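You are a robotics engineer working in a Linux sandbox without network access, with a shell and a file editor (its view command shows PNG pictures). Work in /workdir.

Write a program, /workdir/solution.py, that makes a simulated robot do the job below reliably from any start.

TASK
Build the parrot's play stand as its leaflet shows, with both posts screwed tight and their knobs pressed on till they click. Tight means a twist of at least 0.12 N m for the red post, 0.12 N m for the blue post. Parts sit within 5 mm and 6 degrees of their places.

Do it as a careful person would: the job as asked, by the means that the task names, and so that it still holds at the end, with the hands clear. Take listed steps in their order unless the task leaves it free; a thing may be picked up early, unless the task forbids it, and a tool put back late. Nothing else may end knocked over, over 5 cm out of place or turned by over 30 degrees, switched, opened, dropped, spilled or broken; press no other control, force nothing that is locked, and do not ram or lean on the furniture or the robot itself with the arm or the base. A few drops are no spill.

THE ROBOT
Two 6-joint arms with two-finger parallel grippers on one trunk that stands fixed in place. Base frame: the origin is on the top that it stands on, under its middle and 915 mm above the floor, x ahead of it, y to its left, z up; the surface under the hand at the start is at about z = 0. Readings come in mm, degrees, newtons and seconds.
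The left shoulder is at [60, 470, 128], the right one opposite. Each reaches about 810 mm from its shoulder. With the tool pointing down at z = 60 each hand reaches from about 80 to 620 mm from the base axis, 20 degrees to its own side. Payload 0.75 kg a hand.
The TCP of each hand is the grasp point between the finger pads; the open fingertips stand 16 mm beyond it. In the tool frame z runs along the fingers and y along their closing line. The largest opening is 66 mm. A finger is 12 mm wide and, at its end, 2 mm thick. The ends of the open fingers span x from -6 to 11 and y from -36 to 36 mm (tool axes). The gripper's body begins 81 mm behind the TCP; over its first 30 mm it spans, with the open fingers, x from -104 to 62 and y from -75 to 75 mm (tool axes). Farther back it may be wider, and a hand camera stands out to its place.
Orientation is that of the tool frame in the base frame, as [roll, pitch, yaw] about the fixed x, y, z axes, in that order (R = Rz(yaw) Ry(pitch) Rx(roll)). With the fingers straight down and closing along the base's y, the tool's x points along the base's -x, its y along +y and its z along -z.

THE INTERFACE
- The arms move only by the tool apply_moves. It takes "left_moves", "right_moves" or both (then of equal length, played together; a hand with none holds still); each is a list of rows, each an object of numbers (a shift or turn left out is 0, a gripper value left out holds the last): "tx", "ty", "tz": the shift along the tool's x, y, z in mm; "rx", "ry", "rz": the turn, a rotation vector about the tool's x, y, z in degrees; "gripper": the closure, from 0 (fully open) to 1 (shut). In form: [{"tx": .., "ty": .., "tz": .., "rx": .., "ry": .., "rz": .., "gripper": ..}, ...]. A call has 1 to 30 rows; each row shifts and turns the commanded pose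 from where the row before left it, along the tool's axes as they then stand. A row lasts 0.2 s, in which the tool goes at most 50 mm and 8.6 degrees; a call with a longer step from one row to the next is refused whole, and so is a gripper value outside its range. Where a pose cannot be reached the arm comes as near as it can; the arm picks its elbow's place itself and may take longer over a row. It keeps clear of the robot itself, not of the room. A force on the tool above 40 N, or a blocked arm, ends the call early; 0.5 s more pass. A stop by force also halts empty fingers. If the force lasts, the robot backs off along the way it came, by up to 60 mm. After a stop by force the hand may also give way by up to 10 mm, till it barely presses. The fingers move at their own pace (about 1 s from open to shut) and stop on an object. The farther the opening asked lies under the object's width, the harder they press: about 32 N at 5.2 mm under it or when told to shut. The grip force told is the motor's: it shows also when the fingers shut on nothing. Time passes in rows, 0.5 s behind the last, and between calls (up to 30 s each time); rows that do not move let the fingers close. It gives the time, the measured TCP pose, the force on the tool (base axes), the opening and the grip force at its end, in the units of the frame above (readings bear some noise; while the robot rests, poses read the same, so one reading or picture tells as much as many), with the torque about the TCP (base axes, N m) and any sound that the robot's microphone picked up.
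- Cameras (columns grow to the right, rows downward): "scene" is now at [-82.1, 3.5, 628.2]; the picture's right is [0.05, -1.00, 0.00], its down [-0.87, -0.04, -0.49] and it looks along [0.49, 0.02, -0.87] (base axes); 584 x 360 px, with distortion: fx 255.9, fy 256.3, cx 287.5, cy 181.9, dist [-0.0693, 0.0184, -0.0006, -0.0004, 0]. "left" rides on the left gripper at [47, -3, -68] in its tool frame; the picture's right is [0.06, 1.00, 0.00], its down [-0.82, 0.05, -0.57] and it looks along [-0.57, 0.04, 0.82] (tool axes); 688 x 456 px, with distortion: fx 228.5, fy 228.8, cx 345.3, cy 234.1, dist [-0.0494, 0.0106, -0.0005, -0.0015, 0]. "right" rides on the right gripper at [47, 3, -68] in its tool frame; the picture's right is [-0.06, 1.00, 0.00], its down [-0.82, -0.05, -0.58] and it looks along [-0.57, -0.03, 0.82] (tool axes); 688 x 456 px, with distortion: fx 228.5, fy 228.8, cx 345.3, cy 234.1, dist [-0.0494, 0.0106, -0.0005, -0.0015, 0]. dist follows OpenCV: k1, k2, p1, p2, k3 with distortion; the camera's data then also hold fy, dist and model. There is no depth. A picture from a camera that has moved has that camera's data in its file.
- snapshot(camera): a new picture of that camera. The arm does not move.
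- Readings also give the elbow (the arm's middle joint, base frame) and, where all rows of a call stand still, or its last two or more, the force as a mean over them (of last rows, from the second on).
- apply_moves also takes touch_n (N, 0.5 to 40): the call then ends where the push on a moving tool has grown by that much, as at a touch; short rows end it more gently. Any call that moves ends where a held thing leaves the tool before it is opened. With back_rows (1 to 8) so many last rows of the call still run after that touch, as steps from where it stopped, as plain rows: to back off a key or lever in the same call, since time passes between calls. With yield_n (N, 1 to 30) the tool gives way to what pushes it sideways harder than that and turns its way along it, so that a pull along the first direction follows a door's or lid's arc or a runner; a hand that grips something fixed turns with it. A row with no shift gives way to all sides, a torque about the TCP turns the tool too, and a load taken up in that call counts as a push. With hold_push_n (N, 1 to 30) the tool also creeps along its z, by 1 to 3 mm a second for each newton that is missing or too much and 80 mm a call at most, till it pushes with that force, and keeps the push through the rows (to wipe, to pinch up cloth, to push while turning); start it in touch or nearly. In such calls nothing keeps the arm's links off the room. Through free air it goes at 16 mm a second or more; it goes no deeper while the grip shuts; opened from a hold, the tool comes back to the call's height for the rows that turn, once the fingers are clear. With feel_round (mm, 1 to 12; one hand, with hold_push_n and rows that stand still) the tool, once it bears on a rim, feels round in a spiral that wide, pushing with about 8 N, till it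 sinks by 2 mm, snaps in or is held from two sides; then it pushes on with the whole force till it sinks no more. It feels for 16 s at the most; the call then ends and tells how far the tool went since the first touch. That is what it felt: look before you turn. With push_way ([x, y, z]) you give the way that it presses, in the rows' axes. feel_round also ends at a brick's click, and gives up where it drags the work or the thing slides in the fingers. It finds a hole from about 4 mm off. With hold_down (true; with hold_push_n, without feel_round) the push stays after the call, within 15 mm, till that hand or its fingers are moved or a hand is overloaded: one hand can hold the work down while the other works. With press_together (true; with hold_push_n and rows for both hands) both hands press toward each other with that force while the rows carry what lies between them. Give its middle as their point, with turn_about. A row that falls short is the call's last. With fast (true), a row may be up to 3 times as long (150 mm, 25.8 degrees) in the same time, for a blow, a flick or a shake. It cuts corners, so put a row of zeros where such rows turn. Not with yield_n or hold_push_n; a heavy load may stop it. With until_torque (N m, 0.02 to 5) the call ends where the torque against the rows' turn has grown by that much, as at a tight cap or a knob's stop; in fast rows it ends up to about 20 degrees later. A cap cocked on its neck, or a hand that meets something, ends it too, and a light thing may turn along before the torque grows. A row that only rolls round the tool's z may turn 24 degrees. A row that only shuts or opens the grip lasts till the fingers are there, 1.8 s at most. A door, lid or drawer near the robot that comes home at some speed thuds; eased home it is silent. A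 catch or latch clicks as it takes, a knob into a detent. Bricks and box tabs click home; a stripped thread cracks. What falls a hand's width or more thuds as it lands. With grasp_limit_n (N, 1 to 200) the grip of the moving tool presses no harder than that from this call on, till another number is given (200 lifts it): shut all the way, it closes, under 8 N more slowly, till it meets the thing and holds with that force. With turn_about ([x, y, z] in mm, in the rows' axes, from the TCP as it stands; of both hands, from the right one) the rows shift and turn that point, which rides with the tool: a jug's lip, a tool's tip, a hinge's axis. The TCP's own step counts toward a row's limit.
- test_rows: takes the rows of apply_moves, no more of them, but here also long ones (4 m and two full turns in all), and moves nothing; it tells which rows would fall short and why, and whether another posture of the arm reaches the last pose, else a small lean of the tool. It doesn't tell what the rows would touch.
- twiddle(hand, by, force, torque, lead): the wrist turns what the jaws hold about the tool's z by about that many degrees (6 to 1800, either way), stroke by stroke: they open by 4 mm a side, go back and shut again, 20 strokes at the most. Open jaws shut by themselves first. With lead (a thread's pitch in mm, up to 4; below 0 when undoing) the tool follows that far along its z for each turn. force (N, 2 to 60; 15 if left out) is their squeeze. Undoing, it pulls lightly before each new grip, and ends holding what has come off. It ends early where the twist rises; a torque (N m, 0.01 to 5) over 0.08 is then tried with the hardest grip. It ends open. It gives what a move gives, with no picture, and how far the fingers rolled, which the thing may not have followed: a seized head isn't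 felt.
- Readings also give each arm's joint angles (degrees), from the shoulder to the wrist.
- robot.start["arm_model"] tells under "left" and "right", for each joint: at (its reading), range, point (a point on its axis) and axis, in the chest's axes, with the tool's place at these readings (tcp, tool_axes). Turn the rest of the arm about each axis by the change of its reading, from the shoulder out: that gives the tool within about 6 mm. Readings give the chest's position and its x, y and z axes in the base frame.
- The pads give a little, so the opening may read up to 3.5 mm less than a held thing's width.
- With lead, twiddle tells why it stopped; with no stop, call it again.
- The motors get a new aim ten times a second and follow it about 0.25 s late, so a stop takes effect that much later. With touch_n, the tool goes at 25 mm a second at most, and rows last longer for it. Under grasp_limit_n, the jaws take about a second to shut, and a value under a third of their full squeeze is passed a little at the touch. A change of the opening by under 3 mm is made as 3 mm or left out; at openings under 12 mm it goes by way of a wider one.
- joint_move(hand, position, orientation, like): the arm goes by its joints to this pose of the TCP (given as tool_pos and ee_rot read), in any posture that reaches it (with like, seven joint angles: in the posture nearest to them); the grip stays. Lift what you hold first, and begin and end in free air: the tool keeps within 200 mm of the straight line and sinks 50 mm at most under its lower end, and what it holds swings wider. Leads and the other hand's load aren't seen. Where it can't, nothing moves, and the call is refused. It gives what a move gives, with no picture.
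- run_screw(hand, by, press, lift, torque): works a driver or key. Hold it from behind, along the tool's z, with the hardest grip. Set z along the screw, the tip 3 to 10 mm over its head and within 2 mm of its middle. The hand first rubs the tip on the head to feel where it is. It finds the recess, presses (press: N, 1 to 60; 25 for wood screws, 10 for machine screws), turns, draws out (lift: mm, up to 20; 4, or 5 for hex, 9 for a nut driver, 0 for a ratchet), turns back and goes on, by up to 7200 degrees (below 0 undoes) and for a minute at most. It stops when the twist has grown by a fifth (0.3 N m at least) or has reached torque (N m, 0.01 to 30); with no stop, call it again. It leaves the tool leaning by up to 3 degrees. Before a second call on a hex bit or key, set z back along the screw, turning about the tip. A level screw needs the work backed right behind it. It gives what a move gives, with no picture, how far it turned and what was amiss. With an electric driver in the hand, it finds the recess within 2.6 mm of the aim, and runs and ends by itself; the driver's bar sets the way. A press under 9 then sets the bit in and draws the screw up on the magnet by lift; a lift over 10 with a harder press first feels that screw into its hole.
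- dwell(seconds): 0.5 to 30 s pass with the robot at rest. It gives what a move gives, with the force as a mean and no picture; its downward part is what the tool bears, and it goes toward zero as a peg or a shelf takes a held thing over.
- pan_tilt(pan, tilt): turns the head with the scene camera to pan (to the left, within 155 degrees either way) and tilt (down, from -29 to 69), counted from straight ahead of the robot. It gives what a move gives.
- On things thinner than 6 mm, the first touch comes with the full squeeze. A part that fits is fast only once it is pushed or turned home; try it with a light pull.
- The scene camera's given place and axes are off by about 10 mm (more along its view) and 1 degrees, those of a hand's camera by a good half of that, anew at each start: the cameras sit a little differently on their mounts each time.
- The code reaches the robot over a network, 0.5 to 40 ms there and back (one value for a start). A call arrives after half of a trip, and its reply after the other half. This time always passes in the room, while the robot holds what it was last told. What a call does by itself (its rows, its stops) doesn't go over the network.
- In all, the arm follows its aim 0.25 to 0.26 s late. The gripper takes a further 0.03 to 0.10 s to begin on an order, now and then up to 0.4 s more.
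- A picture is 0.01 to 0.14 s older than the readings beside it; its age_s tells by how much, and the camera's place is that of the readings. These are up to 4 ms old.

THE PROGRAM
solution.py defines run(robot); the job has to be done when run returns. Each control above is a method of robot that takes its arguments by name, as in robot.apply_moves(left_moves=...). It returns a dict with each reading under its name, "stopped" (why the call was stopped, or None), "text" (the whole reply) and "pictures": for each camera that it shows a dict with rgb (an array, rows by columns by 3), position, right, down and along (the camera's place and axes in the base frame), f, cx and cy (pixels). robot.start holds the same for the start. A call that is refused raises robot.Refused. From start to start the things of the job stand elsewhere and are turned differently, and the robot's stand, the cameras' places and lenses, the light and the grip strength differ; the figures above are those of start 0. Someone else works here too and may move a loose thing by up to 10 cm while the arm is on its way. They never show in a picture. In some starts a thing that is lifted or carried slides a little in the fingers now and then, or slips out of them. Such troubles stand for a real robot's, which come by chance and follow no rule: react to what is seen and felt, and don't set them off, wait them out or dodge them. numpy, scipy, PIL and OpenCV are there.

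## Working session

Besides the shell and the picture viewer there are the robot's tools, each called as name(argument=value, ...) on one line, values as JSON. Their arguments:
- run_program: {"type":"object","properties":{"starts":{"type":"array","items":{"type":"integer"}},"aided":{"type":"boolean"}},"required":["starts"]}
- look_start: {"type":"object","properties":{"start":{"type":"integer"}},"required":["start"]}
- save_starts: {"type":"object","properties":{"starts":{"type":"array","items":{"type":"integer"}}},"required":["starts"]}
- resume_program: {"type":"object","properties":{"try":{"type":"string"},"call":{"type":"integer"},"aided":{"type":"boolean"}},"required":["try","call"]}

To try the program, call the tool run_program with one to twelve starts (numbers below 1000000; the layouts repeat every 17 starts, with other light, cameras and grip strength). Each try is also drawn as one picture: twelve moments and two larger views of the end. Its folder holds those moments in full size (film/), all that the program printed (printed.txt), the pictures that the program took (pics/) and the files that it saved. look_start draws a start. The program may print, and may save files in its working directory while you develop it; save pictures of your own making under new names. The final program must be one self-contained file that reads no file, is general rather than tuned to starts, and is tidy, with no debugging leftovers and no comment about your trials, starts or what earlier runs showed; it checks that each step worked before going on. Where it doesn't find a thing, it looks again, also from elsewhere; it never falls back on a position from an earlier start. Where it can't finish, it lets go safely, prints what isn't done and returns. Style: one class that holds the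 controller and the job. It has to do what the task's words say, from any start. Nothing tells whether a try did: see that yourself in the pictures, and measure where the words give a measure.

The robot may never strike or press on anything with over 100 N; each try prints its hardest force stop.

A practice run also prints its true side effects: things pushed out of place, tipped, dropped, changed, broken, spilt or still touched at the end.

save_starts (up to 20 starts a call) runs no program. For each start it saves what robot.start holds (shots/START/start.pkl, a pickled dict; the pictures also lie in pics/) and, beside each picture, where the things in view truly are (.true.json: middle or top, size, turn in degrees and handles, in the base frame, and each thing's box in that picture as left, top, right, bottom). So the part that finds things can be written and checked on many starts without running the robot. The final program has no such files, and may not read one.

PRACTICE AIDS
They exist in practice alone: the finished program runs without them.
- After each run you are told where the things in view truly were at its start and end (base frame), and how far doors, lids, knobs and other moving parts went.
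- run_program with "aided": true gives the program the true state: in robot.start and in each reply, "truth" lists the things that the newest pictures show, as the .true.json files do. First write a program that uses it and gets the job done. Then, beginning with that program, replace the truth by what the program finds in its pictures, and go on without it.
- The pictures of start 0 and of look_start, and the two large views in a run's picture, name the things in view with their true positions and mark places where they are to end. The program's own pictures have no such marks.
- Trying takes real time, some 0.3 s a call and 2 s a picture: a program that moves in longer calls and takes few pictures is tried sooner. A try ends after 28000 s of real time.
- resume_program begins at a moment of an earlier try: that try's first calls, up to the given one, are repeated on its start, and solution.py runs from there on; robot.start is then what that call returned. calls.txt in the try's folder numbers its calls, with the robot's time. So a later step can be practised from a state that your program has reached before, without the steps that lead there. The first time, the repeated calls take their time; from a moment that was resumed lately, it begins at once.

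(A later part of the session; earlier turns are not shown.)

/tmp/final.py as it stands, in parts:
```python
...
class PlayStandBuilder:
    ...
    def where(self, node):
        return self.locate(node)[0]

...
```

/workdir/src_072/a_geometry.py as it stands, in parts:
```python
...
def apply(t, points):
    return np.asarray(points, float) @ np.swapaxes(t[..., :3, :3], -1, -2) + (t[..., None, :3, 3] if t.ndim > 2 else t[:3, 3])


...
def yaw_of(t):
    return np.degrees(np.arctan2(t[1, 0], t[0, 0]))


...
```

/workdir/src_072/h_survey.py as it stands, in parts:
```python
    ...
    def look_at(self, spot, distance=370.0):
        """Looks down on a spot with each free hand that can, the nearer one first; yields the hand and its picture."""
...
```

```bash
cd /workdir && cat > dev/lint.py <<'E'
import ast,sys,re,collections
src=open(sys.argv[1]).read();t=ast.parse(src)
names=collections.Counter(re.findall(r"[A-Za-z_][A-Za-z_0-9]*",src))
for n in ast.walk(t):
    if isinstance(n,(ast.FunctionDef,ast.ClassDef)) and names[n.name]==1: print('unused def',n.name,n.lineno)
for n in t.body:
    if isinstance(n,ast.Assign):
        for x in ast.walk(n):
            if isinstance(x,ast.Name) and isinstance(x.ctx,ast.Store) and names[x.id]==1: print('unused const',x.id,n.lineno)
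    if isinstance(n,(ast.Import,ast.ImportFrom)):
        for a in n.names:
            k=(a.asname or a.name).split('.')[0]
            if names[k]==1: print('unused import',k)
for f in ast.walk(t):
    if isinstance(f,ast.FunctionDef):
        st={};ld=set()
        for x in ast.walk(f):
            if isinstance(x,ast.Name):
                if isinstance(x.ctx,ast.Store): st.setdefault(x.id,x.lineno)
                else: ld.add(x.id)
        for k,l in st.items():
            if k not in ld and k!='_': print('unused local',f.name,k,l)
        for a in f.args.args:
            if a.arg not in ld and a.arg!='self': print('unused arg',f.name,a.arg,f.lineno)
st=set();ld=set()
for x in ast.walk(t):
    if isinstance(x,ast.Attribute):
        (st if isinstance(x.ctx,ast.Store) else ld).add(x.attr)
print('attrs stored never loaded',st-ld)
print('classes',[n.name for n in t.body if isinstance(n,ast.ClassDef)])
print('long',max(len(l) for l in src.split('\n')))
E
python3 dev/lint.py solution.py; sed -n 1,700p solution.py
```

```text
unused def yaw_of 94
unused def __init__ 796
unused local is_there hand 1451
unused local is_there picture 1451
unused local carry attempt 1639
unused local twist before 1867
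unused local screw stroke 1895
attrs stored never loaded set()
classes ['Trouble', 'Blocked', 'Misheld', 'PlayStandBuilder']
long 165
"""Builds the parrot's play stand with two arms, steered by the hand cameras.

Lengths are in mm and angles in degrees.  A pose is a 4 x 4 matrix, in the robot's base frame unless said otherwise.
"""
from contextlib import suppress
from itertools import groupby, islice
from types import SimpleNamespace as Record

import cv2
import numpy as np
from scipy.linalg import block_diag
from scipy.spatial.transform import Rotation

X, Y, Z = np.eye(3)


# ---------------------------------------------------------------- poses (most of these also take stacks of them)

def length(v):
    return np.linalg.norm(v, axis=-1)


def unit(v):
    v = np.asarray(v, float)
    return v / np.maximum(length(v), 1e-9)[..., None]


def cross(a, b):
    return a[..., [1, 2, 0]] * b[..., [2, 0, 1]] - a[..., [2, 0, 1]] * b[..., [1, 2, 0]]


def turn(vector):
    """The rotation matrix of a rotation vector."""
    return cv2.Rodrigues(np.radians(np.asarray(vector, float)))[0]


def turn_of(matrix):
    """The rotation vector of a rotation matrix."""
    return Rotation.from_matrix(matrix[..., :3, :3]).as_rotvec(degrees=True)


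def about(axis, angle):
    """The pose that turns about axis 0, 1 or 2."""
    angle = np.radians(angle)
    i, j = (axis + 1) % 3, (axis + 2) % 3
    t = np.zeros(np.shape(angle) + (4, 4))
    t[..., axis, axis] = t[..., 3, 3] = 1
    t[..., i, i] = t[..., j, j] = np.cos(angle)
    t[..., j, i], t[..., i, j] = np.sin(angle), -np.sin(angle)
    return t


def pose(place=(0, 0, 0), axes=None):
    t = np.tile(np.eye(4), np.shape(place)[:-1] + (1, 1))
    t[..., :3, 3] = place
    if axes is not None:
        t[..., :3, :3] = axes
    return t


def flat(x, y, z, yaw=0.0):
    return pose((x, y, z)) @ about(2, yaw)


def inverse(t):
    back = np.swapaxes(t[..., :3, :3], -1, -2)
    return pose(-(back @ t[..., :3, 3:])[..., 0], back)


def apply(t, points):
    return np.asarray(points, float) @ np.swapaxes(t[..., :3, :3], -1, -2) + (t[..., None, :3, 3] if t.ndim > 2 else t[:3, 3])


def shifted(t, shift):
    return pose(shift) @ t


def nudged(t, step):
    """The pose shifted by step[:3] and turned about its own origin by step[3:], in the outer axes."""
    return pose(t[:3, 3] + step[:3], turn(step[3:6]) @ t[:3, :3])


def gap(a, b):
    """The step with which nudged() takes pose a to pose b."""
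    return np.r_[b[:3, 3] - a[:3, 3], turn_of(b[:3, :3] @ a[:3, :3].T)]


def between(a, b, count):
    """So many evenly spaced poses after a, up to b."""
    step = gap(a, b)
    return np.array([nudged(a, step * (i + 1) / count) for i in range(count)])


def yaw_of(t):
    return np.degrees(np.arctan2(t[1, 0], t[0, 0]))


def wrap(angle, period=360.0):
    return (angle + period / 2) % period - period / 2


def angle_between(a, b):
    return np.degrees(np.arccos(np.clip((unit(a) * unit(b)).sum(-1), -1, 1)))


def align(a, b):
    """The smallest rotation that takes direction a to direction b."""
    return turn(unit(np.cross(a, b)) * angle_between(a, b))


def twists(points, axes):
    """How turns of one degree about these axes shift and turn whatever lies at the origin: a column for each."""
    axes = np.radians(axes)
    return np.vstack([cross(np.broadcast_to(points, axes.shape), axes).T, axes.T])


# ---------------------------------------------------------------- shapes
# A shape lists what of a thing can be seen (edges, rods, a ball), the room it takes up (solids), and the paint to
# look for when searching for it (probes).  An edge is a set of points, each with its tangent and the normals of the
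# two faces that meet there; a painted edge lies within one face.

HUES = ('wood', 'red', 'blue', 'green', 'yellow', 'orange', 'dark', 'steel', 'finger')
STEP = 3.0
NO_SPHERES = np.zeros((0, 4))


def edge(points, tangents, first, second, hue, painted=False, step=STEP):
    rows = np.zeros((len(points), 15))
    rows[:, 0:3], rows[:, 3:6], rows[:, 6:9], rows[:, 9:12] = points, tangents, first, second
    rows[:, 12:] = HUES.index(hue), step, painted
    return rows


def spread(a, b, step=STEP):
    a, b = np.asarray(a, float), np.asarray(b, float)
    count = max(2, round(length(b - a) / step))
    return a + np.outer((np.arange(count) + 1) / (count + 1), b - a)


def line(a, b, first, second, hue, painted=False, step=STEP):
    return edge(spread(a, b, step), unit(np.subtract(b, a)), first, second, hue, painted, step)


def spokes(count, axis=Z):
    """So many directions all round an axis."""
    u = unit(cross(axis, Y if abs(axis[1]) < 0.9 else X))
    angles = np.linspace(0, 2 * np.pi, count, endpoint=False)
    return np.outer(np.cos(angles), u) + np.outer(np.sin(angles), cross(axis, u))


def circle(centre, axis, radius, hue, painted=False, side=1, step=2.5, bevel=(0, 0)):
    """A rim whose flat face looks along axis; side is -1 where the thing lies outside the circle."""
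    out = spokes(max(12, round(6.3 * radius / step)), axis)
    return edge(centre + radius * out, cross(axis, out), unit(axis + bevel[0] * side * out),
                unit(side * out + bevel[1] * axis), hue, painted, step)


def outline(corners, normal, hue, painted=False, step=STEP):
    """The edges of a flat face whose corners run anticlockwise about its normal."""
    corners = np.asarray(corners, float)
    return np.vstack([line(a, b, normal, unit(cross(b - a, normal)), hue, painted, step)
                      for a, b in zip(corners, np.roll(corners, -1, 0))])


def prism(corners, rise, hue, step=STEP):
    """The edges of a face (corners anticlockwise about rise) that is drawn out by rise."""
    corners, up = np.asarray(corners, float), unit(rise)
    rows = [outline(corners + rise, up, hue, step=step), outline(corners[::-1], -up, hue, step=step)]
    for a, b, c in zip(np.roll(corners, 1, 0), corners, np.roll(corners, -1, 0)):
        if cross(b - a, c - b) @ up > 0:
            rows.append(line(b, b + rise, unit(cross(b - a, up)), unit(cross(c - b, up)), hue, step=step))
    return np.vstack(rows)


def rectangle(x0, x1, y0, y1, z):
    return [(x0, y0, z), (x1, y0, z), (x1, y1, z), (x0, y1, z)]


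def rod(a, b, radius, hue):
    points = spread(a, b)
    rows = np.zeros((len(points), 9))
    rows[:, 0:3], rows[:, 3:6], rows[:, 6:] = points, unit(np.subtract(b, a)), (radius, HUES.index(hue), STEP)
    return rows


def box(x0, x1, y0, y1, z0, z1, round_about=None):
    """A solid: a box, or the cylinder in it about the given axis (0, 1 or 2)."""
    low, high = np.array([x0, y0, z0], float), np.array([x1, y1, z1], float)
    return Record(middle=(low + high) / 2, half=(high - low) / 2, axis=round_about)


def drum(radius, z0, z1, x=0.0, y=0.0):
    return box(x - radius, x + radius, y - radius, y + radius, z0, z1, 2)


def lattice(xs, ys, zs):
    return np.stack(np.meshgrid(xs, ys, zs, indexing='ij'), -1).reshape(-1, 3).astype(float)


def beads(solid, most=8.0):
    """Spheres (x, y, z, radius) that fill a solid."""
    radius = min(most, solid.half.min())
    reach = solid.half - radius
    points = lattice(*[np.linspace(-r, r, int(np.ceil(2 * r / max(1.5 * radius, 9))) + 1) for r in reach])
    if solid.axis is not None:
        across = np.arange(3) != solid.axis
        points[:, across] /= np.maximum(length(points[:, across]) / max(reach[across][0], 1e-6), 1)[:, None]
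    return np.c_[points + solid.middle, np.full(len(points), radius)]


def moved_spheres(t, spheres):
    centres = apply(t, spheres[:, :3])
    return np.concatenate([centres, np.broadcast_to(spheres[:, 3:], centres.shape[:-1] + (1,))], -1)


def sphere_gaps(spheres, others):
    """The distance from each sphere to the nearest of the others."""
    others = np.swapaxes(others, -1, -2)
    centres = others[..., :3, :]
    squares = (spheres[..., :3] ** 2).sum(-1, keepdims=True) + (centres ** 2).sum(-2, keepdims=True) - 2 * spheres[..., :3] @ centres
    return (np.sqrt(np.maximum(squares, 0)) - spheres[..., 3:] - others[..., 3:, :]).min(-1)


def shape(edges=(), rods=(), ball=None, well=None, solids=(), probes=(), period=0, rest=0.0, falls=()):
    """period is the turn about z after which it looks the same (0: any), rest the height of its origin on a top.

    falls are the other poses in which it may come to lie on a top.  A well is an edge inside the thing, with the
    radius and height of the mouth through which it shows.
    """
    corners = np.array([solid.middle + sign * solid.half for solid in solids for sign in (-1, 1)] or [np.zeros(3)])
    middle, half = (corners.max(0) + corners.min(0)) / 2, np.ptp(corners, axis=0) / 2
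    return Record(edges=np.vstack([np.zeros((0, 15)), *edges]), rods=np.vstack([np.zeros((0, 9)), *rods]), ball=ball, well=well,
                  solids=solids, beads=np.vstack([NO_SPHERES, *map(beads, solids)]), middle=middle, half=half,
                  radius=length(half) + 2, probes=probes, period=period, lies=[pose(rest * Z), *falls])


def turnable(form, place):
    """Whether a turn about the vertical shows on a shape in that pose."""
    return bool(form.period or abs(place[2, 2]) < 0.9)


def contour(form, eye):
    """The points of a shape that can show as an edge from eye: rows of point, tangent, outward way, hue, spacing,
    and the point at which its line of sight leaves the shape.
    """
    e = form.edges
    sight = unit(eye - e[:, 0:3])
    first, second = (sight * e[:, 6:9]).sum(1), (sight * e[:, 9:12]).sum(1)
    painted = e[:, 14] > 0
    out = np.where(painted[:, None], e[:, 9:12], e[:, 6:9] + e[:, 9:12])
    rows = [np.c_[e[:, 0:6], out, e[:, 12:14]][np.where(painted, first > 0.15, first * second < 0)]]
    r = form.rods
    across = eye - r[:, 0:3]
    across -= (across * r[:, 3:6]).sum(1, keepdims=True) * r[:, 3:6]
    cos = r[:, 6] / np.maximum(length(across), 1e-6)
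    r, across, cos = r[cos < 0.9], unit(across[cos < 0.9]), cos[cos < 0.9, None]
    for sign in (1, -1):
        out = cos * across + sign * np.sqrt(1 - cos ** 2) * cross(r[:, 3:6], across)
        rows.append(np.c_[r[:, 0:3] + r[:, 6:7] * out, r[:, 3:6], out, r[:, 7:9]])
    if form.ball:
        middle, radius, hue = form.ball
        way = unit(eye - middle)
        cos = min(radius / length(eye - middle), 0.9)
        rim = circle(middle + radius * cos * way, way, radius * np.sqrt(1 - cos ** 2), hue, step=2.0)
        rows.append(np.c_[rim[:, 0:6], rim[:, 9:14]][rim[:, 2] > 1.0])
    rows = [np.c_[some, some[:, 0:3]] for some in rows]
    if form.well and eye[2] > form.well[2]:
        floor, radius, height = form.well
        exits = floor[:, 0:3] + (eye - floor[:, 0:3]) * (height - floor[:, 2:3]) / (eye[2] - floor[:, 2:3])
        rows.append(np.c_[floor[:, 0:6], floor[:, 9:14], exits][length(exits[:, :2]) < radius])
    return np.vstack(rows)


def hides(solid, eye, points, margins):
    """Which of the points lie behind the solid, grown by their margins, as seen from eye."""
    start, way, half = eye - solid.middle, points - eye, np.maximum(solid.half + margins[:, None], 0.1)
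    way = np.where(np.abs(way) < 1e-9, 1e-9, way)
    a, b = (-half - start) / way, (half - start) / way
    enter, leave = np.minimum(a, b), np.maximum(a, b)
    if solid.axis is not None:
        i, j = [k for k in range(3) if k != solid.axis]
        square = way[:, i] ** 2 + way[:, j] ** 2
        middle = -(start[i] * way[:, i] + start[j] * way[:, j]) / square
        chord = middle ** 2 - (start[i] ** 2 + start[j] ** 2 - half[:, i] ** 2) / square
        root = np.sqrt(np.maximum(chord, 0))
        enter[:, i], leave[:, i] = middle - root, np.where(chord > 0, middle + root, -1)
    enter, leave = enter.max(1), leave.min(1)
    return (enter < leave) & (enter < 1 - (2.0 + 2 * np.maximum(margins, 0)) / length(way)) & (leave > 0)


def behind_spheres(spheres, eye, points):
    """For each of the points, whether any sphere (x, y, z, radius) stands between it and eye."""
    centres = spheres[:, :3] - eye
    along = unit(points - eye) @ centres.T
    return (((centres ** 2).sum(1) - along ** 2 < spheres[:, 3] ** 2) & (along > 0)
            & (along < length(points - eye)[:, None])).any(1)


def distance_to(solid, points):
    """The distance of the points from the solid, below zero inside it."""
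    d = np.abs(points - solid.middle)
    if solid.axis is None:
        d = d - solid.half
    else:
        i, j = [k for k in range(3) if k != solid.axis]
        d = np.stack([np.hypot(d[..., i], d[..., j]) - solid.half[i], d[..., solid.axis] - solid.half[solid.axis]], -1)
    return length(np.maximum(d, 0)) + np.minimum(d.max(-1), 0)


# ---------------------------------------------------------------- the kit

TRAY_FLOOR, TRAY_RIM, BASE_TOP = 5.0, 13.0, 26.0
POST_X, POST_Y, STUD, SHOULDER, POST_LENGTH = 108.0, 72.0, 14.0, 174.0, 205.0
SLOT_X, SLOT_Y, SLOT_DEPTH = 45.0, -30.0, 16.0
CUP_X, CUP_Y = 102.4, -54.9
STAIRS = [(-52.5 + 35 * k, 50.0 + 28 * k) for k in range(4)]  # middle and top of each step of a ladder side
NOTCH_DEPTH, PEG = 12.0, 4.4
BOTH = (-1, 1)


def base_shape():
    edges = [prism(rectangle(-140, 140, -110, 110, 0), BASE_TOP * Z, 'wood', 5.0)]
    probes = [(lattice((-125, -65, -20, 20, 65, 125), (-98, -5, 25), [BASE_TOP]), 'wood', 1.0),
              (spokes(24) * [190, 160, 0] + BASE_TOP * Z, 'wood', -0.3)]
    for sign, hue in zip(BOTH, ('red', 'blue')):
        disc = np.array([sign * POST_X, POST_Y, BASE_TOP])
        edges += [circle(disc, Z, 28.7, hue, True),
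                  outline(rectangle(sign * SLOT_X - 4.35, sign * SLOT_X + 4.35, SLOT_Y - 70.4, SLOT_Y + 70.4, BASE_TOP),
                          Z, 'dark', True)]
        probes += [(disc + 21 * spokes(8), hue, 1.0), (disc + 37 * spokes(8), hue, -0.5)]
    return shape(edges, solids=[box(-140, 140, -110, 110, 0, BASE_TOP),
                                *[drum(29, BASE_TOP, BASE_TOP + 8.5, sign * CUP_X, CUP_Y) for sign in BOTH]],
                 probes=probes, period=360)


def post_shape(hue):
    """The origin is the tip of the threaded stud."""
    heights = np.linspace(35, 165, 6)
    return shape([circle(SHOULDER * Z, Z, 11, hue), circle(STUD * Z, -Z, 11, hue), circle(POST_LENGTH * Z, Z, 5, 'wood')],
                 [rod((STUD + 8) * Z, SHOULDER * Z, 11, hue), rod(SHOULDER * Z, (POST_LENGTH - 1) * Z, 5, 'wood')],
                 solids=[drum(3, 0, STUD), drum(11, STUD, SHOULDER), drum(5, SHOULDER, POST_LENGTH)],
                 probes=[(lattice((-4, 4), (-4, 4), heights), hue, 1.0), (lattice((-14, 14), (-14, 14), heights), hue, -0.4),
                         (lattice([0], [0], (0, 200)), hue, -0.3), (lattice([0], [0], (182, 190, 198)), 'wood', 0.1)],
                 rest=3.0, falls=[pose((-94, 0, 11)) @ about(1, 90)])


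def ring_shape(hue):
    edges = [circle(13.7 * Z, Z, 12, hue, side=-1)]
< truncated lines 359-462 >
...ees(np.arctan2(b, a)), strength=np.hypot(a, b),
                  focal=np.array([data['f'], data.get('fy', data['f'])]), centre=np.array([data['cx'], data['cy']]),
                  lens=np.array(data.get('dist', np.zeros(5)), float), size=np.array(rgb.shape[1::-1]),
                  pose=camera_pose(data), free=np.ones(rgb.shape[:2], np.uint8), maps={})


def paint_map(picture, hue):
    """How much each pixel looks like that paint, from 0 to 1.  In a glare, paints look paler and yellower."""
    if hue not in picture.maps:
        a0, a1, s0, s1 = PAINTS[hue]
        brightness = picture.rgb.max(2)
        glare = ramp(brightness, 220, 60)
        strength = picture.strength / (1 - 0.3 * glare)
        picture.maps[hue] = (ramp(picture.hue, a0, 10) * ramp(picture.hue - 22 * glare, a1, -10) * ramp(strength, s0, 0.5 * s0)
                             * ramp(strength, s1, -0.2) * ramp(brightness, 45, 25)).astype(np.float32)
    return picture.maps[hue]


def project(picture, points):
    """The pixels of points in the camera's frame; what lies behind the camera comes out far off."""
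    k1, k2, p1, p2, k3 = picture.lens
    depth = np.maximum(points[..., 2], 1e-3)
    x, y = np.clip(points[..., 0] / depth, -3, 3), np.clip(points[..., 1] / depth, -3, 3)
    r2 = x * x + y * y
    radial = 1 + np.minimum(r2, 4) * (k1 + np.minimum(r2, 4) * (k2 + np.minimum(r2, 4) * k3))
    return np.stack([x * radial + 2 * p1 * x * y + p2 * (r2 + 2 * x * x),
                     y * radial + p1 * (r2 + 2 * y * y) + 2 * p2 * x * y], -1) * picture.focal + picture.centre


def pixels_of(picture, points):
    return project(picture, apply(inverse(picture.pose), points))


def sample(image, pixels):
    pixels = pixels.astype(np.float32)
    return cv2.remap(image, pixels[..., 0], pixels[..., 1], cv2.INTER_LINEAR, borderMode=cv2.BORDER_REPLICATE)


def in_view(picture, pixels, border=4):
    inside = ((pixels > border) & (pixels < picture.size - 1 - border)).all(-1)
    index = np.clip(np.rint(pixels), 0, picture.size - 1).astype(int)
    return inside & (picture.free[index[..., 1], index[..., 0]] > 0)


def blank_fingers(picture, mount, opening):
    """Marks the pixels that the camera's own fingers cover."""
    corners = np.array([(-38, 9.8, -80), (-2.4, 0, 16), (8, 0, 17), (8, 2.5, 15), (17, 23, -33), (20, 60, -37), (20, 120, -50)])
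    covered = np.zeros_like(picture.free)
    for sign in BOTH:
        pixels = project(picture, apply(inverse(mount), (corners + opening / 2 * Y) * [1, sign, 1]))
        pixels = np.vstack([pixels, picture.centre + [sign * 900, 500], [pixels[0, 0], picture.centre[1] + 500]])
        cv2.fillPoly(covered, [np.rint(pixels).astype(np.int32)], 1)
    picture.free[cv2.dilate(covered, np.ones((7, 7))) > 0] = 0


def visible_marks(picture, scene, spheres):
    """The contour points of the things in scene, a list of (shape, pose), that nothing hides."""
    eye = picture.pose[:3, 3]
    rows = []
    for owner, (form, place) in enumerate(scene):
        c = contour(form, apply(inverse(place), eye))
        rows.append(np.c_[apply(place, c[:, 0:3]), c[:, 3:6] @ place[:3, :3].T, c[:, 6:9] @ place[:3, :3].T, c[:, 9:11],
                          np.full(len(c), owner), apply(place, c[:, 11:])])
    rows = np.vstack(rows)
    rows = rows[((rows[:, :3] - eye) @ picture.pose[:3, 2] > 12) & in_view(picture, pixels_of(picture, rows[:, :3]))]
    hidden = behind_spheres(spheres, eye, rows[:, :3])
    for owner, (form, place) in enumerate(scene):
        middle = apply(place, form.middle) - eye
        near = np.flatnonzero(~hidden & (length(cross(unit(rows[:, :3] - eye), middle)) < form.radius))
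        back = inverse(place)
        for solid in form.solids if len(near) else ():
            hidden[near] |= hides(solid, apply(back, eye), apply(back, rows[near, 12:]), np.where(rows[near, 11] == owner, -0.7, 0.6))
    rows = rows[~hidden]
    points = rows[:, :3]
    pixels = pixels_of(picture, points)
    slopes = np.stack([(pixels_of(picture, points + 0.1 * axis) - pixels) / 0.1 for axis in (X, Y, Z)], 2)
    along, outward = (slopes @ rows[:, 3:6, None])[..., 0], (slopes @ rows[:, 6:9, None])[..., 0]
    normals = unit(along)[:, ::-1] * [1, -1]
    normals *= np.sign((outward * normals).sum(1, keepdims=True))
    return Record(points=points, pixels=pixels, normals=normals, slopes=(normals[:, :, None] * slopes).sum(1),
                  hues=rows[:, 9].astype(int), owners=rows[:, 11].astype(int),
                  weights=np.minimum(length(along) * rows[:, 10] / 2.5, 1.0))


def find_edges(picture, marks, reaches):
    """Searches across each mark, as far as its reach, for its edge: the offset in pixels and whether there was one."""
    offsets = np.arange(-np.ceil(reaches.max()) - 3, np.ceil(reaches.max()) + 3.1, 0.5)
    grid = marks.pixels[:, None] + offsets[:, None] * marks.normals[:, None]
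    along = marks.normals[:, None, ::-1] * [1, -1]
    colours = (sample(picture.rgb, grid) + sample(picture.rgb, grid + along) + sample(picture.rgb, grid - along)) / 3
    slope = np.zeros(grid.shape[:2])
    slope[:, 1:-1] = length(colours[:, 2:] - colours[:, :-2])
    fits = np.zeros(grid.shape[:2])
    for index in np.unique(marks.hues):
        rows, hue = marks.hues == index, HUES[index]
        values = sample(paint_map(picture, hue) if hue in PAINTS else picture.light, grid[rows])
        inner, outer = np.roll(values, 4, 1), np.roll(values, -4, 1)
        if hue in PAINTS:
            fits[rows] = inner * (1 - 0.7 * outer) * np.minimum(slope[rows] / 14, 1) * ramp(slope[rows], 40, 200)
        elif hue == 'steel':
            fits[rows] = np.minimum(slope[rows] / 60, 1)
        else:
            fits[rows] = np.minimum((outer - inner) / (1.2 if hue == 'dark' else 1.0), 1)
    peak = (slope >= np.roll(slope, 1, 1)) & (slope > np.roll(slope, -1, 1)) & (np.abs(offsets) <= reaches[:, None])
    fits *= peak & (fits > 0.1) & in_view(picture, grid, 2)
    best = np.argmax(fits * np.exp(-(offsets / reaches[:, None]) ** 2), 1)
    rows = np.arange(len(best))
    found = fits[rows, best] > 0
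    best = np.clip(best, 1, len(offsets) - 2)
    left, middle, right = slope[rows, best - 1], slope[rows, best], slope[rows, best + 1]
    fine = np.clip(0.5 * (left - right) / np.minimum(left - 2 * middle + right, -1e-6), -0.5, 0.5)
    return offsets[best] + 0.5 * fine, found


def top_view(picture, hue, xs, ys, height):
    """What shows at each spot of a level: a paint, or for 'rim k' an edge across the k-th of twelve directions."""
    pixels = pixels_of(picture, lattice(xs, ys, [height])).reshape(len(xs), len(ys), 2)
    seen = in_view(picture, pixels)
    if hue in PAINTS:
        return sample(paint_map(picture, hue), pixels) * seen
    down, right = np.gradient(cv2.GaussianBlur(sample(picture.light, pixels), (0, 0), 0.6), xs[1] - xs[0])
    way = spokes(24)[int(hue.split()[1])]
    across, along = np.abs(down * way[0] + right * way[1]), np.abs(down * way[1] - right * way[0])
    return cv2.dilate(np.clip((across - 1.5 * along) / 0.04, 0, 1).astype(np.float32), np.ones((2, 2))) * seen


def likely_places(picture, form, lie, floor, low, high, cell=2.0):
    """Where between the corners low and high a shape may lie so on a floor: (score up to 1, pose), best first."""
    lie = shifted(lie, floor * Z)
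    rim = int(max(np.abs(apply(lie, points)[:, :2]).max() for points, _, _ in form.probes) * 1.5 / cell) + 1
    span = int(15 / cell)
    xs, ys = [np.arange(a - (rim + span) * cell, b + (rim + span) * cell, cell) for a, b in zip(low, high)]
    size = np.array([len(xs), len(ys)]) - 2 * rim
    best, best_yaw, views = np.full(size, -9.0), np.zeros(size), {}
    for yaw in np.arange(0, max(form.period if lie[2, 2] > 0.9 else 360 * turnable(form, lie), 1), 4.0):
        score = np.zeros(size, np.float32)
        for points, hue, weight in form.probes:
            for x, y, z in apply(about(2, yaw) @ lie, points).round(1):
                if (hue, z) not in views:
                    views[hue, z] = top_view(picture, hue, xs, ys, z).astype(np.float32)
                i, j = rim + round(x / cell), rim + round(y / cell)
                score += np.float32(weight / len(points)) * views[hue, z][i:i + size[0], j:j + size[1]]
        best_yaw[score > best] = yaw
        best = np.maximum(best, score)
    best = best / sum(max(weight, 0) for _, _, weight in form.probes)
    smooth = cv2.GaussianBlur(best, (0, 0), 0.8)
    peaks = (smooth >= cv2.dilate(smooth, np.ones((2 * span + 1, 2 * span + 1)))) & (best > 0.2)
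    peaks = np.argwhere(peaks[span:-span, span:-span]) + span
    return sorted(((best[i, j], flat(xs[i + rim], ys[j + rim], 0, best_yaw[i, j]) @ lie) for i, j in peaks),
                  key=lambda found: -found[0])


# ---------------------------------------------------------------- the arms

HANDS = ('left', 'right')
SHOULDERS = {'left': np.array([60.0, 470.0, 128.0]), 'right': np.array([60.0, -470.0, 128.0])}
MIRROR = {'left': np.array([-1, 1, 1, -1, 1, -1]), 'right': np.ones(6)}
UPPER_ARM, ELBOW_BEND, FOREARM, HAND = 305.94, 11.31, 300.0, 200.0
JOINT_LOW, JOINT_HIGH = np.array([-120, -95, 25, -165, -98, -168]), np.array([120, 64, 168, 165, 122, 168])
DOWN = about(1, 180.0)
OPEN = 66.0
LEVERS = np.array([8.0, 8.0, 6.5, 3.5, 4.0, 1.8])  # about how far each joint moves the gripper, per degree
# How far each joint trails its command: per N m that it bears, by friction, and by friction per N m.
TRAIL = np.array([[0, -0.155, -0.13, -0.3, -0.3, 0], [0.27, 0.15, 0.28, 0.12, 0.1, 0.24], [0, 0.07, 0.03, 0, 0, 0]]).T
TRAIL_SPREAD = np.array([[0, 0.03, 0.03, 0.15, 0.15, 0], [0.08, 0.1, 0.1, 0.04, 0.05, 0.08], [0, 0.01, 0.01, 0, 0, 0]]).T


def joints_of(reading, hand):
    return np.delete(np.array(reading[hand + '_joint angles'], float), 2) * MIRROR[hand]


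def links(hand, q):
    """The tool's pose, and a point and the axis of each joint.  Joint angles are counted alike for both arms."""
    base = pose(SHOULDERS[hand]) @ about(2, q[..., 0])
    elbow = base @ about(1, q[..., 1] + ELBOW_BEND) @ pose(UPPER_ARM * Z) @ about(1, q[..., 2] - ELBOW_BEND)
    wrist = elbow @ pose(FOREARM * Z) @ about(2, q[..., 3])
    tool = wrist @ about(1, q[..., 4]) @ about(2, q[..., 5]) @ pose(HAND * Z)
    return (tool, np.stack([t[..., :3, 3] for t in (base, base, elbow, wrist, wrist, wrist)], -2),
            np.stack([t[..., :3, k] for t, k in zip((base, base, elbow, wrist, wrist, tool), (2, 1, 1, 2, 1, 2))], -2))


def joints_for(hand, tool, near=np.zeros(6)):
    """The joint angles for a pose of the tool, with the forearm's roll nearest to that of near; NaN out of reach."""
    wrist = tool[..., :3, 3] - HAND * tool[..., :3, 2] - SHOULDERS[hand]
    out, up, span = length(wrist[..., :2]), wrist[..., 2], length(wrist)
    span = np.where((span > 60) & (span < UPPER_ARM + FOREARM), span, np.nan)
    upper = np.arctan2(out, up) - np.arccos((span ** 2 + UPPER_ARM ** 2 - FOREARM ** 2) / (2 * span * UPPER_ARM))
    fore = np.degrees(np.arctan2(out - UPPER_ARM * np.sin(upper), up - UPPER_ARM * np.cos(upper)))
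    q1, q2 = np.degrees(np.arctan2(wrist[..., 1], wrist[..., 0])), np.degrees(upper) - ELBOW_BEND
    rest = about(1, -fore) @ about(2, -q1) @ tool
    q4, q5, q6 = np.degrees([np.arctan2(rest[..., 1, 2], rest[..., 0, 2]), np.arccos(np.clip(rest[..., 2, 2], -1, 1)),
                             np.arctan2(rest[..., 2, 1], -rest[..., 2, 0])])
    flip = np.abs(wrap(q4 - near[..., 3])) > 90
    return np.stack([q1, q2, fore - q2, wrap(q4 + 180 * flip), np.where(flip, -q5, q5), wrap(q6 + 180 * flip)], -1)


def leeway(q):
    """How far the nearest joint is from the end of its useful range; the wrist also keeps off the shoulder's axis."""
    out = UPPER_ARM * np.sin(np.radians(q[..., 1] + ELBOW_BEND)) + FOREARM * np.sin(np.radians(q[..., 1] + q[..., 2]))
    return np.nan_to_num(np.minimum(np.minimum(q - JOINT_LOW, JOINT_HIGH - q).min(-1), (out - 70) / 3), nan=-99)


def joint_way(a, b, count):
    """Postures from a to b, along which the forearm does not roll while the wrist is nearly straight."""
    q = np.linspace(a, b, count)
    shares = np.cumsum(np.r_[0, np.clip(np.abs(q[1:, 4] + q[:-1, 4]) / 30 - 0.5, 1e-6, 1)])
    q[:, 3] = a[3] + (b[3] - a[3]) * shares / shares[-1]
    return q


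def burdens(hand, q):
    """The torque of the arm's own weight on each joint, in N m."""
    tool, points, axes = links(hand, q)
    centres = np.array([points[1:3].mean(0), points[2:4].mean(0), apply(tool, (-10, 0, -120))])
    weights = np.array([[8, 7.5, 9]] * 2 + [[0, 7.5, 9]] + [[0, 0, 9]] * 3) / 1000
    return (cross(((centres - points[:, None]) * weights[..., None]).sum(1), -Z) * axes).sum(1)


# Spheres (x, y, z, radius) in the tool's frame: a shut finger, from its tip up, and the gripper's body.
FINGER = np.array([(2.7 + x * (11 - 0.34 * z - radius) + 0.03 * (z - 16), 1.2 - 0.1 * z + radius, z, radius)
                   for z, radius in ((14.3, 1.7), (8, 3), (0, 4.5), (-11, 6.5), (-25, 9), (-45, 12)) for x in BOTH]
                  + [(7 * x, 18, -68, 13) for x in BOTH])
GRIPPER = np.vstack([*[beads(solid, 17) for solid in (box(-19, 19, -80, 80, -106, -73), box(-42, 25, -20, 20, -138, -88),
                                                       box(-40, 40, -40, 40, -175, -130))],
                     [(53, 0, -84, 11), (48, 0, -76, 9), (36, 0, -88, 7)],
                     [(x, y, z, 15) for x, z in ((-94, -111), (-76, -120), (-56, -124)) for y in (-18, 0, 18)]])
FOOT = np.array([(0, 0, 0, 27), (0, 0, -128, 67)])  # added to the sphere at the shoulder, these give its housing and its foot
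TIPS, FINGERS, LIMBS = 12, 2 * len(FINGER), 16  # how many of an arm's spheres, counted from the front or the back


def arm_spheres(hand, q, opening):
    """Spheres that fill the arm."""
    tool, points, _ = links(hand, q)
    fingers = ((FINGER + [0, opening / 2, 0, 0])[:, None] * [[1, 1, 1, 1], [1, -1, 1, 1]]).reshape(-1, 4)
    shares = np.linspace(0, 1, LIMBS // 2)[:, None]
    limbs = np.concatenate([points[..., k, None, :] * (1 - shares) + points[..., k + 1, None, :] * shares for k in (1, 2)], -2)
    return np.concatenate([moved_spheres(tool, np.vstack([fingers, GRIPPER])),
                           np.concatenate([limbs, np.full(limbs.shape[:-1] + (1,), 48.0)], -1)], -2)


# ---------------------------------------------------------------- where each part belongs, and ways to hold it

def seats():
    """Where each part belongs, in the frame of the base and in the order of the leaflet."""
    foot, shoulder = BASE_TOP - SLOT_DEPTH, BASE_TOP - STUD + SHOULDER
    return {'red post': flat(-POST_X, POST_Y, BASE_TOP - STUD), 'blue post': flat(POST_X, POST_Y, BASE_TOP - STUD),
            'yellow ring': flat(-POST_X, POST_Y, BASE_TOP), 'green ring': flat(POST_X, POST_Y, BASE_TOP),
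            'perch': flat(0, POST_Y, shoulder),
            'red knob': flat(-POST_X, POST_Y, shoulder + 18), 'blue knob': flat(POST_X, POST_Y, shoulder + 18),
```

```bash
cd /workdir && grep -n "yaw_of" -r src dev/*.py | grep -v built.py | head; sed -n 1445,1462p solution.py; sed -n 1634,1662p solution.py; sed -n 1858,1925p solution.py; grep -n -E "self\.(report|checkpoint)\(" src/*.py
```

```text
src/a_geometry.py:94:def yaw_of(t):
dev/offline.py:15:    B=world(n);print('start',n,B.where(B.base)[:2,3],round(yaw_of(B.where(B.base))))
dev/offline2.py:4:    B=world(n);print('start',n,B.where(B.base)[:2,3],round(yaw_of(B.where(B.base))))
dev/offline3.py:3:    B=world(n);print('start',n,B.where(B.base)[:2,3],round(yaw_of(B.where(B.base))))
dev/t13.py:5:print(t.place.round(2));print(B.where(B.base)[:3,3],yaw_of(B.where(B.base)))
dev/t8.py:6:    print(n,apply(B.where(t),9*Z).round(),round(yaw_of(B.where(t))),round(angle_between(B.where(t)[:3,2],Z)),round(w.cost,1),(w.arm.hand,w.hold[:3,3].round(),w.hold[:3,2].round(2)) if w.cost<99 else '',round(time.time()-t0,1))
dev/t_search.py:12:            if any(length(P[:2,3]-Q[:2,3])<35 and (not form.period or abs(wrap(yaw_of(P)-yaw_of(Q),form.period))<12) for Q in tr) and len(good)<len(tr): good.append(sc)
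                    yield hand, self.look(hand, picture)

    def is_there(self, thing):
        """Tells whether a close look shows a thing where it is believed to be."""
        self.loosen(thing, (1.5, 1.5, 0, 0, 0, turnable(thing.form, thing.place)))
        distance = 370 if self.surveying else 230 + thing.form.radius
        for hand, picture in self.look_at(apply(self.where(thing), thing.form.middle)[:2], distance):
            if thing.share > 0.55 and thing.shown > 10:
                return True
        return False

    def search(self, thing, around):
        """Looks for a thing, standing or fallen: around a spot, from the head, and then ever farther from the spot."""
        def views():
            for hand, picture in self.look_at(around):
                yield hand, picture, area_around(around)
            for arm in self.arms.values():
                self.park(arm)
            self.lift(arm, 35 - risen.lowest)

    def carry(self, arm, ends, rise):
        """Takes the held part to so high over the best of these poses, and tells which that is."""
        thing = arm.held
        for attempt in range(3):
            held = thing.place
            tools = ends @ inverse(held)
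            costs = self.rate_descents(arm, thing, tools, rise)
            if costs.min() == np.inf:
                raise Misheld(f'the {thing.name} cannot be put there as it is held')
            self.reach(arm, shifted(tools[costs.argmin()], rise * Z))
            self.check_hold(arm)
            if length(gap(held, thing.place).reshape(2, 3)).max() < 7:
                break
        return costs.argmin()

    def let_go(self, arm, place, spreads, parent=None):
        """Opens the fingers round the held part, which should come to rest at that place, backs off and looks at it."""
        thing, arm.held = arm.held, None
        self.put(thing, place, spreads, parent)
        self.grip(arm, thing.style.width + 15)
        self.back_off(arm, thing.style.back)
        self.look_both(arm)

    def free_spots(self, thing):
        """Lists of poses at which a part could rest: on the base, and then on the bare table between the arms."""
        lie = thing.form.lies[thing.kind == 'post']
        lies = about(2, np.arange(0, (thing.form.period or 360) if turnable(thing.form, lie) else 1, 45.0)) @ lie
        """Grips the post from above and turns it; tells whether the twist rose by torque."""
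        def grasp():
            tool = self.where(arm.tool)
            return pose(apply(self.where(post), SCREW_HOLD[:3, 3]), align(tool[:3, 2], -Z) @ tool[:3, :3])

        self.steer(arm, arm.tool, grasp, 1.2)
        self.grip(arm, 0, grasp_limit_n=200)
        if not -6 < arm.opening - post.style.width < 3:
            raise Trouble(f'the fingers have missed the {post.name}')
        before = arm.q[5]
        stopped = self.roll(arm, by, pace, until_torque=torque)
        self.grip(arm, 40)
        self.loosen(post, (0.1, 0.1, 1.5, 0.3, 0.3, 0))
        self.loosen(self.base, (1.5, 1.5, 0, 0, 0, 0.7))
        if stopped and 'torque' not in stopped and 'left the tool' not in stopped:
            raise Trouble(stopped)
        return bool(stopped) and 'torque' in stopped

    def screw(self, post):
        """Screws a post that stands in its hole down till it is tight."""
        def height():
            return gap(post.seat, post.place)[2]

        rise = gap(self.seat_of(post), self.where(post))[2]
        self.put(post, shifted(post.seat, rise * Z), (0.3, 0.3, 1.5, 0.5, 0.5, 0), self.base)
        held = ANY_YAW @ SCREW_HOLD
        ways = np.vstack([np.stack([held @ pose(away), held], 1) for away in (-88 * Z, 40 * X - 25 * Z, -40 * X - 25 * Z)])
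        costs = {hand: self.rate(arm, self.where(post) @ ways, 40)[0] for hand, arm in self.arms.items()}
        arm = self.arms[min(HANDS, key=lambda hand: costs[hand].min())]
        near, on = ways[costs[arm.hand].argmin()]
        if costs[arm.hand].min() == np.inf:
            raise Trouble(f'no hand can turn the {post.name}')
        self.park(self.other(arm))
        arm.closure = 1 - 40 / OPEN
        self.reach(arm, self.where(post) @ near)
        self.steer(arm, arm.tool, lambda: self.where(post) @ near, 4.0, 2)
        self.glide(arm, self.where(post) @ on, 8.0)
        for stroke in range(8):
            self.expect_free(self.roll(arm, -150 - arm.q[5]))
            if self.twist(arm, post, 300, 23 if height() > 3 else 10, 0.1):
                self.expect_free(self.roll(arm, np.clip(arm.q[5], -150, 90) - arm.q[5] - 1))
                post.fast = (self.twist(arm, post, 28, 4, 0.17) or self.twist(arm, post, 22, 4, 0.13)) and height() < 2
                if post.fast:
                    break
        self.look(arm.hand)
        self.expect_free(self.roll(arm, self.joints_to(arm, self.where(post) @ on)[5] - self.posture(arm)[5]))
        self.glide(arm, self.where(post) @ near)
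        if not post.fast:
            raise Trouble(f'the {post.name} does not get tight')

    # ------------------------------------------------------------ pressing

    def bear(self, arm, force):
        """Makes the tool push down with about that force, by commanding each joint as far as it will trail."""
        tool, points, axes = links(arm.hand, arm.q)
        load = burdens(arm.hand, arm.q)
        extra = (cross(apply(tool, 16 * Z) - points, -force / 1000 * Z) * axes).sum(1)
        lead = np.clip(extra / 0.5, -1, 1)
        aim = links(arm.hand, arm.q + (arm.trail * np.c_[load - extra, lead, lead * np.abs(load - extra)]).sum(1))[0]
        return self.command(arm, [*between(arm.aim, aim, 3), aim, aim])

    def press(self, knob):
        """Presses a knob that stands on its pin down with the fingertips, till it clicks."""
        def over(height):
            return shifted(pose(self.where(knob)[:3, 3]) @ tool, height * Z)

        tools = np.array([hold_at(27 * Z, lean, depth=16) @ pose(-min(lean / 2.5, 4) * X) for lean in (0, 10, 20, 30)])
        tools = (ANY_YAW @ tools[:, None]).reshape(-1, 4, 4)
src/f_belief.py:225:        self.report('mount', arm.hand, best, gap(arm.mount, arm.camera.place), fingers.share)
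src/f_belief.py:295:            self.report('  roll', name, angle_between(self.where(thing)[:3, 2], Z), thing.share, thing.shown)
src/f_belief.py:350:            self.report('  cand', thing.name, name, round(float(score), 2), place[:3, 3], round(thing.share, 2), round(thing.shown))
src/f_belief.py:368:            self.report('MOVED', thing.name, match, thing.share, middle, self.where(thing)[:3, 3])
src/i_handling.py:62:            self.report('  miss', now.errors, now.aside)
src/i_handling.py:141:        self.report('at hand', thing.share, thing.shown)
src/i_handling.py:150:        self.report('gripped', thing.name, arm.opening, self.reading[arm.hand + '_finger_force'])
src/i_handling.py:158:        self.report('in hand', gap(inverse(way.hold), thing.place))
src/i_handling.py:177:            self.report('slid', gap(held, thing.place), thing.share, thing.shown)
src/i_handling.py:224:            self.report('hand over', best[0], spot[:3, 3], way.arm.hand)
src/i_handling.py:280:            self.report('  aim', now.errors, now.aside)
src/i_handling.py:296:            self.report('rim', now.errors, now.highest)
src/i_handling.py:338:                self.report('way', thing.name, way.cost, way.arm.hand, way.hold[:3, 3])
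src/i_handling.py:352:        self.checkpoint('hover')
src/i_handling.py:379:        self.report('left at', gap(self.seat_of(thing), self.where(thing)), thing.share, thing.shown)
src/j_job.py:25:        self.report('twist', torque, arm.q[5] - before, self.reading[arm.hand + '_torque'][2], bool(stopped), gap(post.seat, post.place)[2])
src/j_job.py:47:        self.report('screw', arm.hand, costs[arm.hand].min(), near[:3, 3])
src/j_job.py:61:        self.report('height', gap(post.seat, post.place))
src/j_job.py:91:        self.report('press', arm.hand, costs[arm.hand].min(), angle_between(tool[:3, 2], -Z))
src/j_job.py:102:            self.report('bear', force, self.reading[arm.hand + '_contact_force'], gap(over(0), self.where(arm.tool)))
src/j_job.py:108:        self.report('knob at', gap(knob.seat, knob.place))
src/j_job.py:155:            self.report(name, ' '.join('%s:%d/%d' % (t.name[0] + t.name.split()[-1][0], 100 * t.share, t.shown) for t in self.known() if t.parent is None))
src/j_job.py:163:            self.report('DOUBT', thing.name, shares[thing.name], thing.found, gap(before, self.where(thing)))
src/j_job.py:183:        self.checkpoint('DONE ' + thing.name)
src/j_job.py:197:                self.report('TROUBLE', trouble)
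src/j_job.py:198:                self.checkpoint('trouble')
src/j_job.py:219:        self.report('inspect', {name: round(float(share), 2) for name, share in shares.items()})
src/j_job.py:228:        self.checkpoint('survey')
```

```bash
cd /workdir && cp -r src src_073 && python3 - <<'E'
import re
def sub(f,a,b):
    s=open(f).read(); assert s.count(a)==1,(f,a,s.count(a)); open(f,'w').write(s.replace(a,b))
sub('src/a_geometry.py','''def yaw_of(t):
    return np.degrees(np.arctan2(t[1, 0], t[0, 0]))


''','')
sub('src/j_job.py','''        before = arm.q[5]
''','')
sub('src/j_job.py',"torque, arm.q[5] - before, ","torque, ")
sub('src/j_job.py',"for stroke in range(8):","for _ in range(8):")
sub('src/h_survey.py',"for hand, picture in self.look_at(apply(self.where(thing), thing.form.middle)[:2], distance):","for _ in self.look_at(apply(self.where(thing), thing.form.middle)[:2], distance):")
sub('src/i_handling.py','''        for attempt in range(3):
            held = thing.place
''','''        for _ in range(3):
            held = thing.place
''')
E
grep -n "yaw_of" dev/hooks.py dev/core.py dev/dev_solution.py; python3 dev/build.py && python3 dev/final.py solution.py && python3 dev/lint.py solution.py && sed -n 1925,2090p solution.py
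```

```text
unused def __init__ 792
attrs stored never loaded set()
classes ['Trouble', 'Blocked', 'Misheld', 'PlayStandBuilder']
long 165
        if costs[arm.hand].min() == np.inf:
            raise Trouble(f'no hand can press the {knob.name}')
        self.park(self.other(arm))
        self.grip(arm, 8)
        self.reach(arm, over(25))
        self.steer(arm, arm.tool, lambda: over(25), 4.0, 1)
        self.glide(arm, over(6), 5.0)
        self.steer(arm, arm.tool, lambda: over(5), 1.2)
        self.glide(arm, over(-3), 3.0, free=False)
        for force in (10, 17, 24, 30, 36):
            if self.clicked or self.bear(arm, force):
                break
        knob.fast = self.clicked
        self.glide(arm, over(25), 5.0, free=False)
        self.loosen(knob, (0.5, 0.5, 2, 0, 0, 0))
        self.loosen(self.base, (1.5, 1.5, 0, 0, 0, 0.7))
        self.look(arm.hand)
        if not knob.fast:
            raise Trouble(f'the {knob.name} does not click')

    # ------------------------------------------------------------ the job

    def draw_back(self, arm):
        """Gets a hand clear of whatever it is close to, with what it holds."""
        clearance = self.clearances(arm, self.posture(arm)).min()
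        if arm.held:
            for attempt in range(3):
                over_seat = length(gap(self.seat_of(arm.held), self.where(arm.held))[:2]) < 15
                short = over_seat * (arm.held.style.rise - self.offsets(arm, arm.held, self.seat_of(arm.held)).lowest)
                if short < 9 and (attempt or clearance > 12):
                    break
                self.lift(arm, max(short, 25))
                self.check_hold(arm)
        elif clearance < 12:
            self.grip(arm, arm.opening + 17 * (arm.closure > 0.95))
            for distance in (70, 35):
                if self.reaches(arm, self.where(arm.tool) @ pose(-distance * Z)):
                    return self.back_off(arm, distance)

    def confirm(self, thing):
        """Makes sure where a thing is: by a look at where it was, or else by a search."""
        if not (thing.found and self.is_there(thing)):
            self.search(thing, apply(self.where(thing), thing.form.middle)[:2])

    def recover(self, thing, regrip):
        """Gets the hands clear after trouble with a part, and makes sure where things are."""
        self.watching = False
        for arm in self.arms.values():
            self.draw_back(arm)
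        self.confirm(self.base)
        if self.holder(thing) and regrip:
            self.put_aside(self.holder(thing))
        if not self.holder(thing):
            self.confirm(thing)

    def check_on_parts(self, arm=None):
        """Looks over the loose things from the head, and from a hand over those near it.

        It goes to see any that do not show where they were, and tells whether one has been moved.
        """
        shares, moved = {}, False
        for name, reach in [('scene', np.inf)] + ([(arm.hand, 300)] if arm else []):
            eye = self.look(name).pose[:3, 3]
            for thing in self.known():
                if thing.parent is None and thing.shown > 12 and length(self.where(thing)[:3, 3] - eye) < reach:
                    shares[thing.name] = max(thing.share, shares.get(thing.name, 0))
        for thing in [self.things[name] for name, share in shares.items() if share < 0.3]:
            before = self.where(thing)
            with suppress(Trouble):
                self.confirm(thing)
            moved |= not thing.found or length(gap(before, self.where(thing))[:3]) > 6
        return moved

    def install(self, thing, troubles):
        """Puts a part in its place and makes it fast; it is taken afresh if misheld, and after every second trouble."""
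        if troubles or not thing.found:
            self.recover(thing, regrip=len(troubles) % 2 == 0 or isinstance(troubles[-1], Misheld))
        if not self.is_seated(thing):
            if not self.holder(thing):
                self.check_on_parts()
                if not thing.found:
                    raise Trouble(f'the {thing.name} is gone')
                self.fetch(thing)
            self.clicked = False
            self.bring(self.holder(thing))
        if not thing.fast:
            (self.screw if thing.kind == 'post' else self.press)(thing)
        if thing.kind != 'post':
            self.put(thing, thing.seat, np.full(6, 0.7), self.base)

    def do_step(self, things):
        """Installs the parts of one step of the leaflet, starting over after each trouble.

        A part that no hand can take waits for the others, which may be in its way.
        """
        queue = [(thing, []) for thing in things]
        while queue:
            thing, troubles = queue.pop(0)
            try:
                self.install(thing, troubles)
            except (Trouble, self.robot.Refused) as trouble:
                print(f'Trouble with the {thing.name}: {trouble}')
                if len(troubles) < 7:
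                    queue.insert(len(queue) if isinstance(trouble, Blocked) else 0, (thing, troubles + [trouble]))
                elif not self.is_seated(thing):
                    raise Trouble(f'the {thing.name} could not be put in its place')

    def do_steps(self):
        for _, things in groupby(self.left_to_do(), lambda thing: thing.kind):
            self.do_step(things)

    def inspect(self):
        """Looks the stand over with both hands; a part that does not show in its place even from nearby counts as lost."""
        shares = {}
        for arm in self.arms.values():
            self.park(self.other(arm))
            picture = self.view(arm, self.where(self.base)[:2, 3], 450)
            if picture:
                self.look(arm.hand, picture)
                for thing in self.known():
                    if thing.shown > 15:
                        shares[thing.name] = max(thing.share, shares.get(thing.name, 0))
        for name, share in shares.items():
            self.things[name].found = share > 0.25 or self.is_there(self.things[name])

    def left_to_do(self):
        return [thing for thing in map(self.things.get, seats()) if not (self.is_seated(thing) and thing.fast)]

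    def build(self):
        self.survey()
        self.do_steps()
        self.inspect()
        self.do_steps()

    def finish(self):
        """Leaves nothing in the hands, takes them out of the way and says what is not done."""
        for arm in self.arms.values():
            try:
                self.draw_back(arm)
                if arm.held:
                    self.put_aside(arm)
                self.park(arm)
            except (Trouble, self.robot.Refused) as trouble:
                print(trouble)
        names = [thing.name for thing in self.left_to_do()]
        print('Not done: ' + ', '.join(names) if names else 'The play stand is built.')

    def run(self):
        try:
            self.build()
        except (Trouble, self.robot.Refused) as trouble:
            print(f'Giving up: {trouble}')
        self.finish()


def run(robot):
    PlayStandBuilder(robot).run()
```

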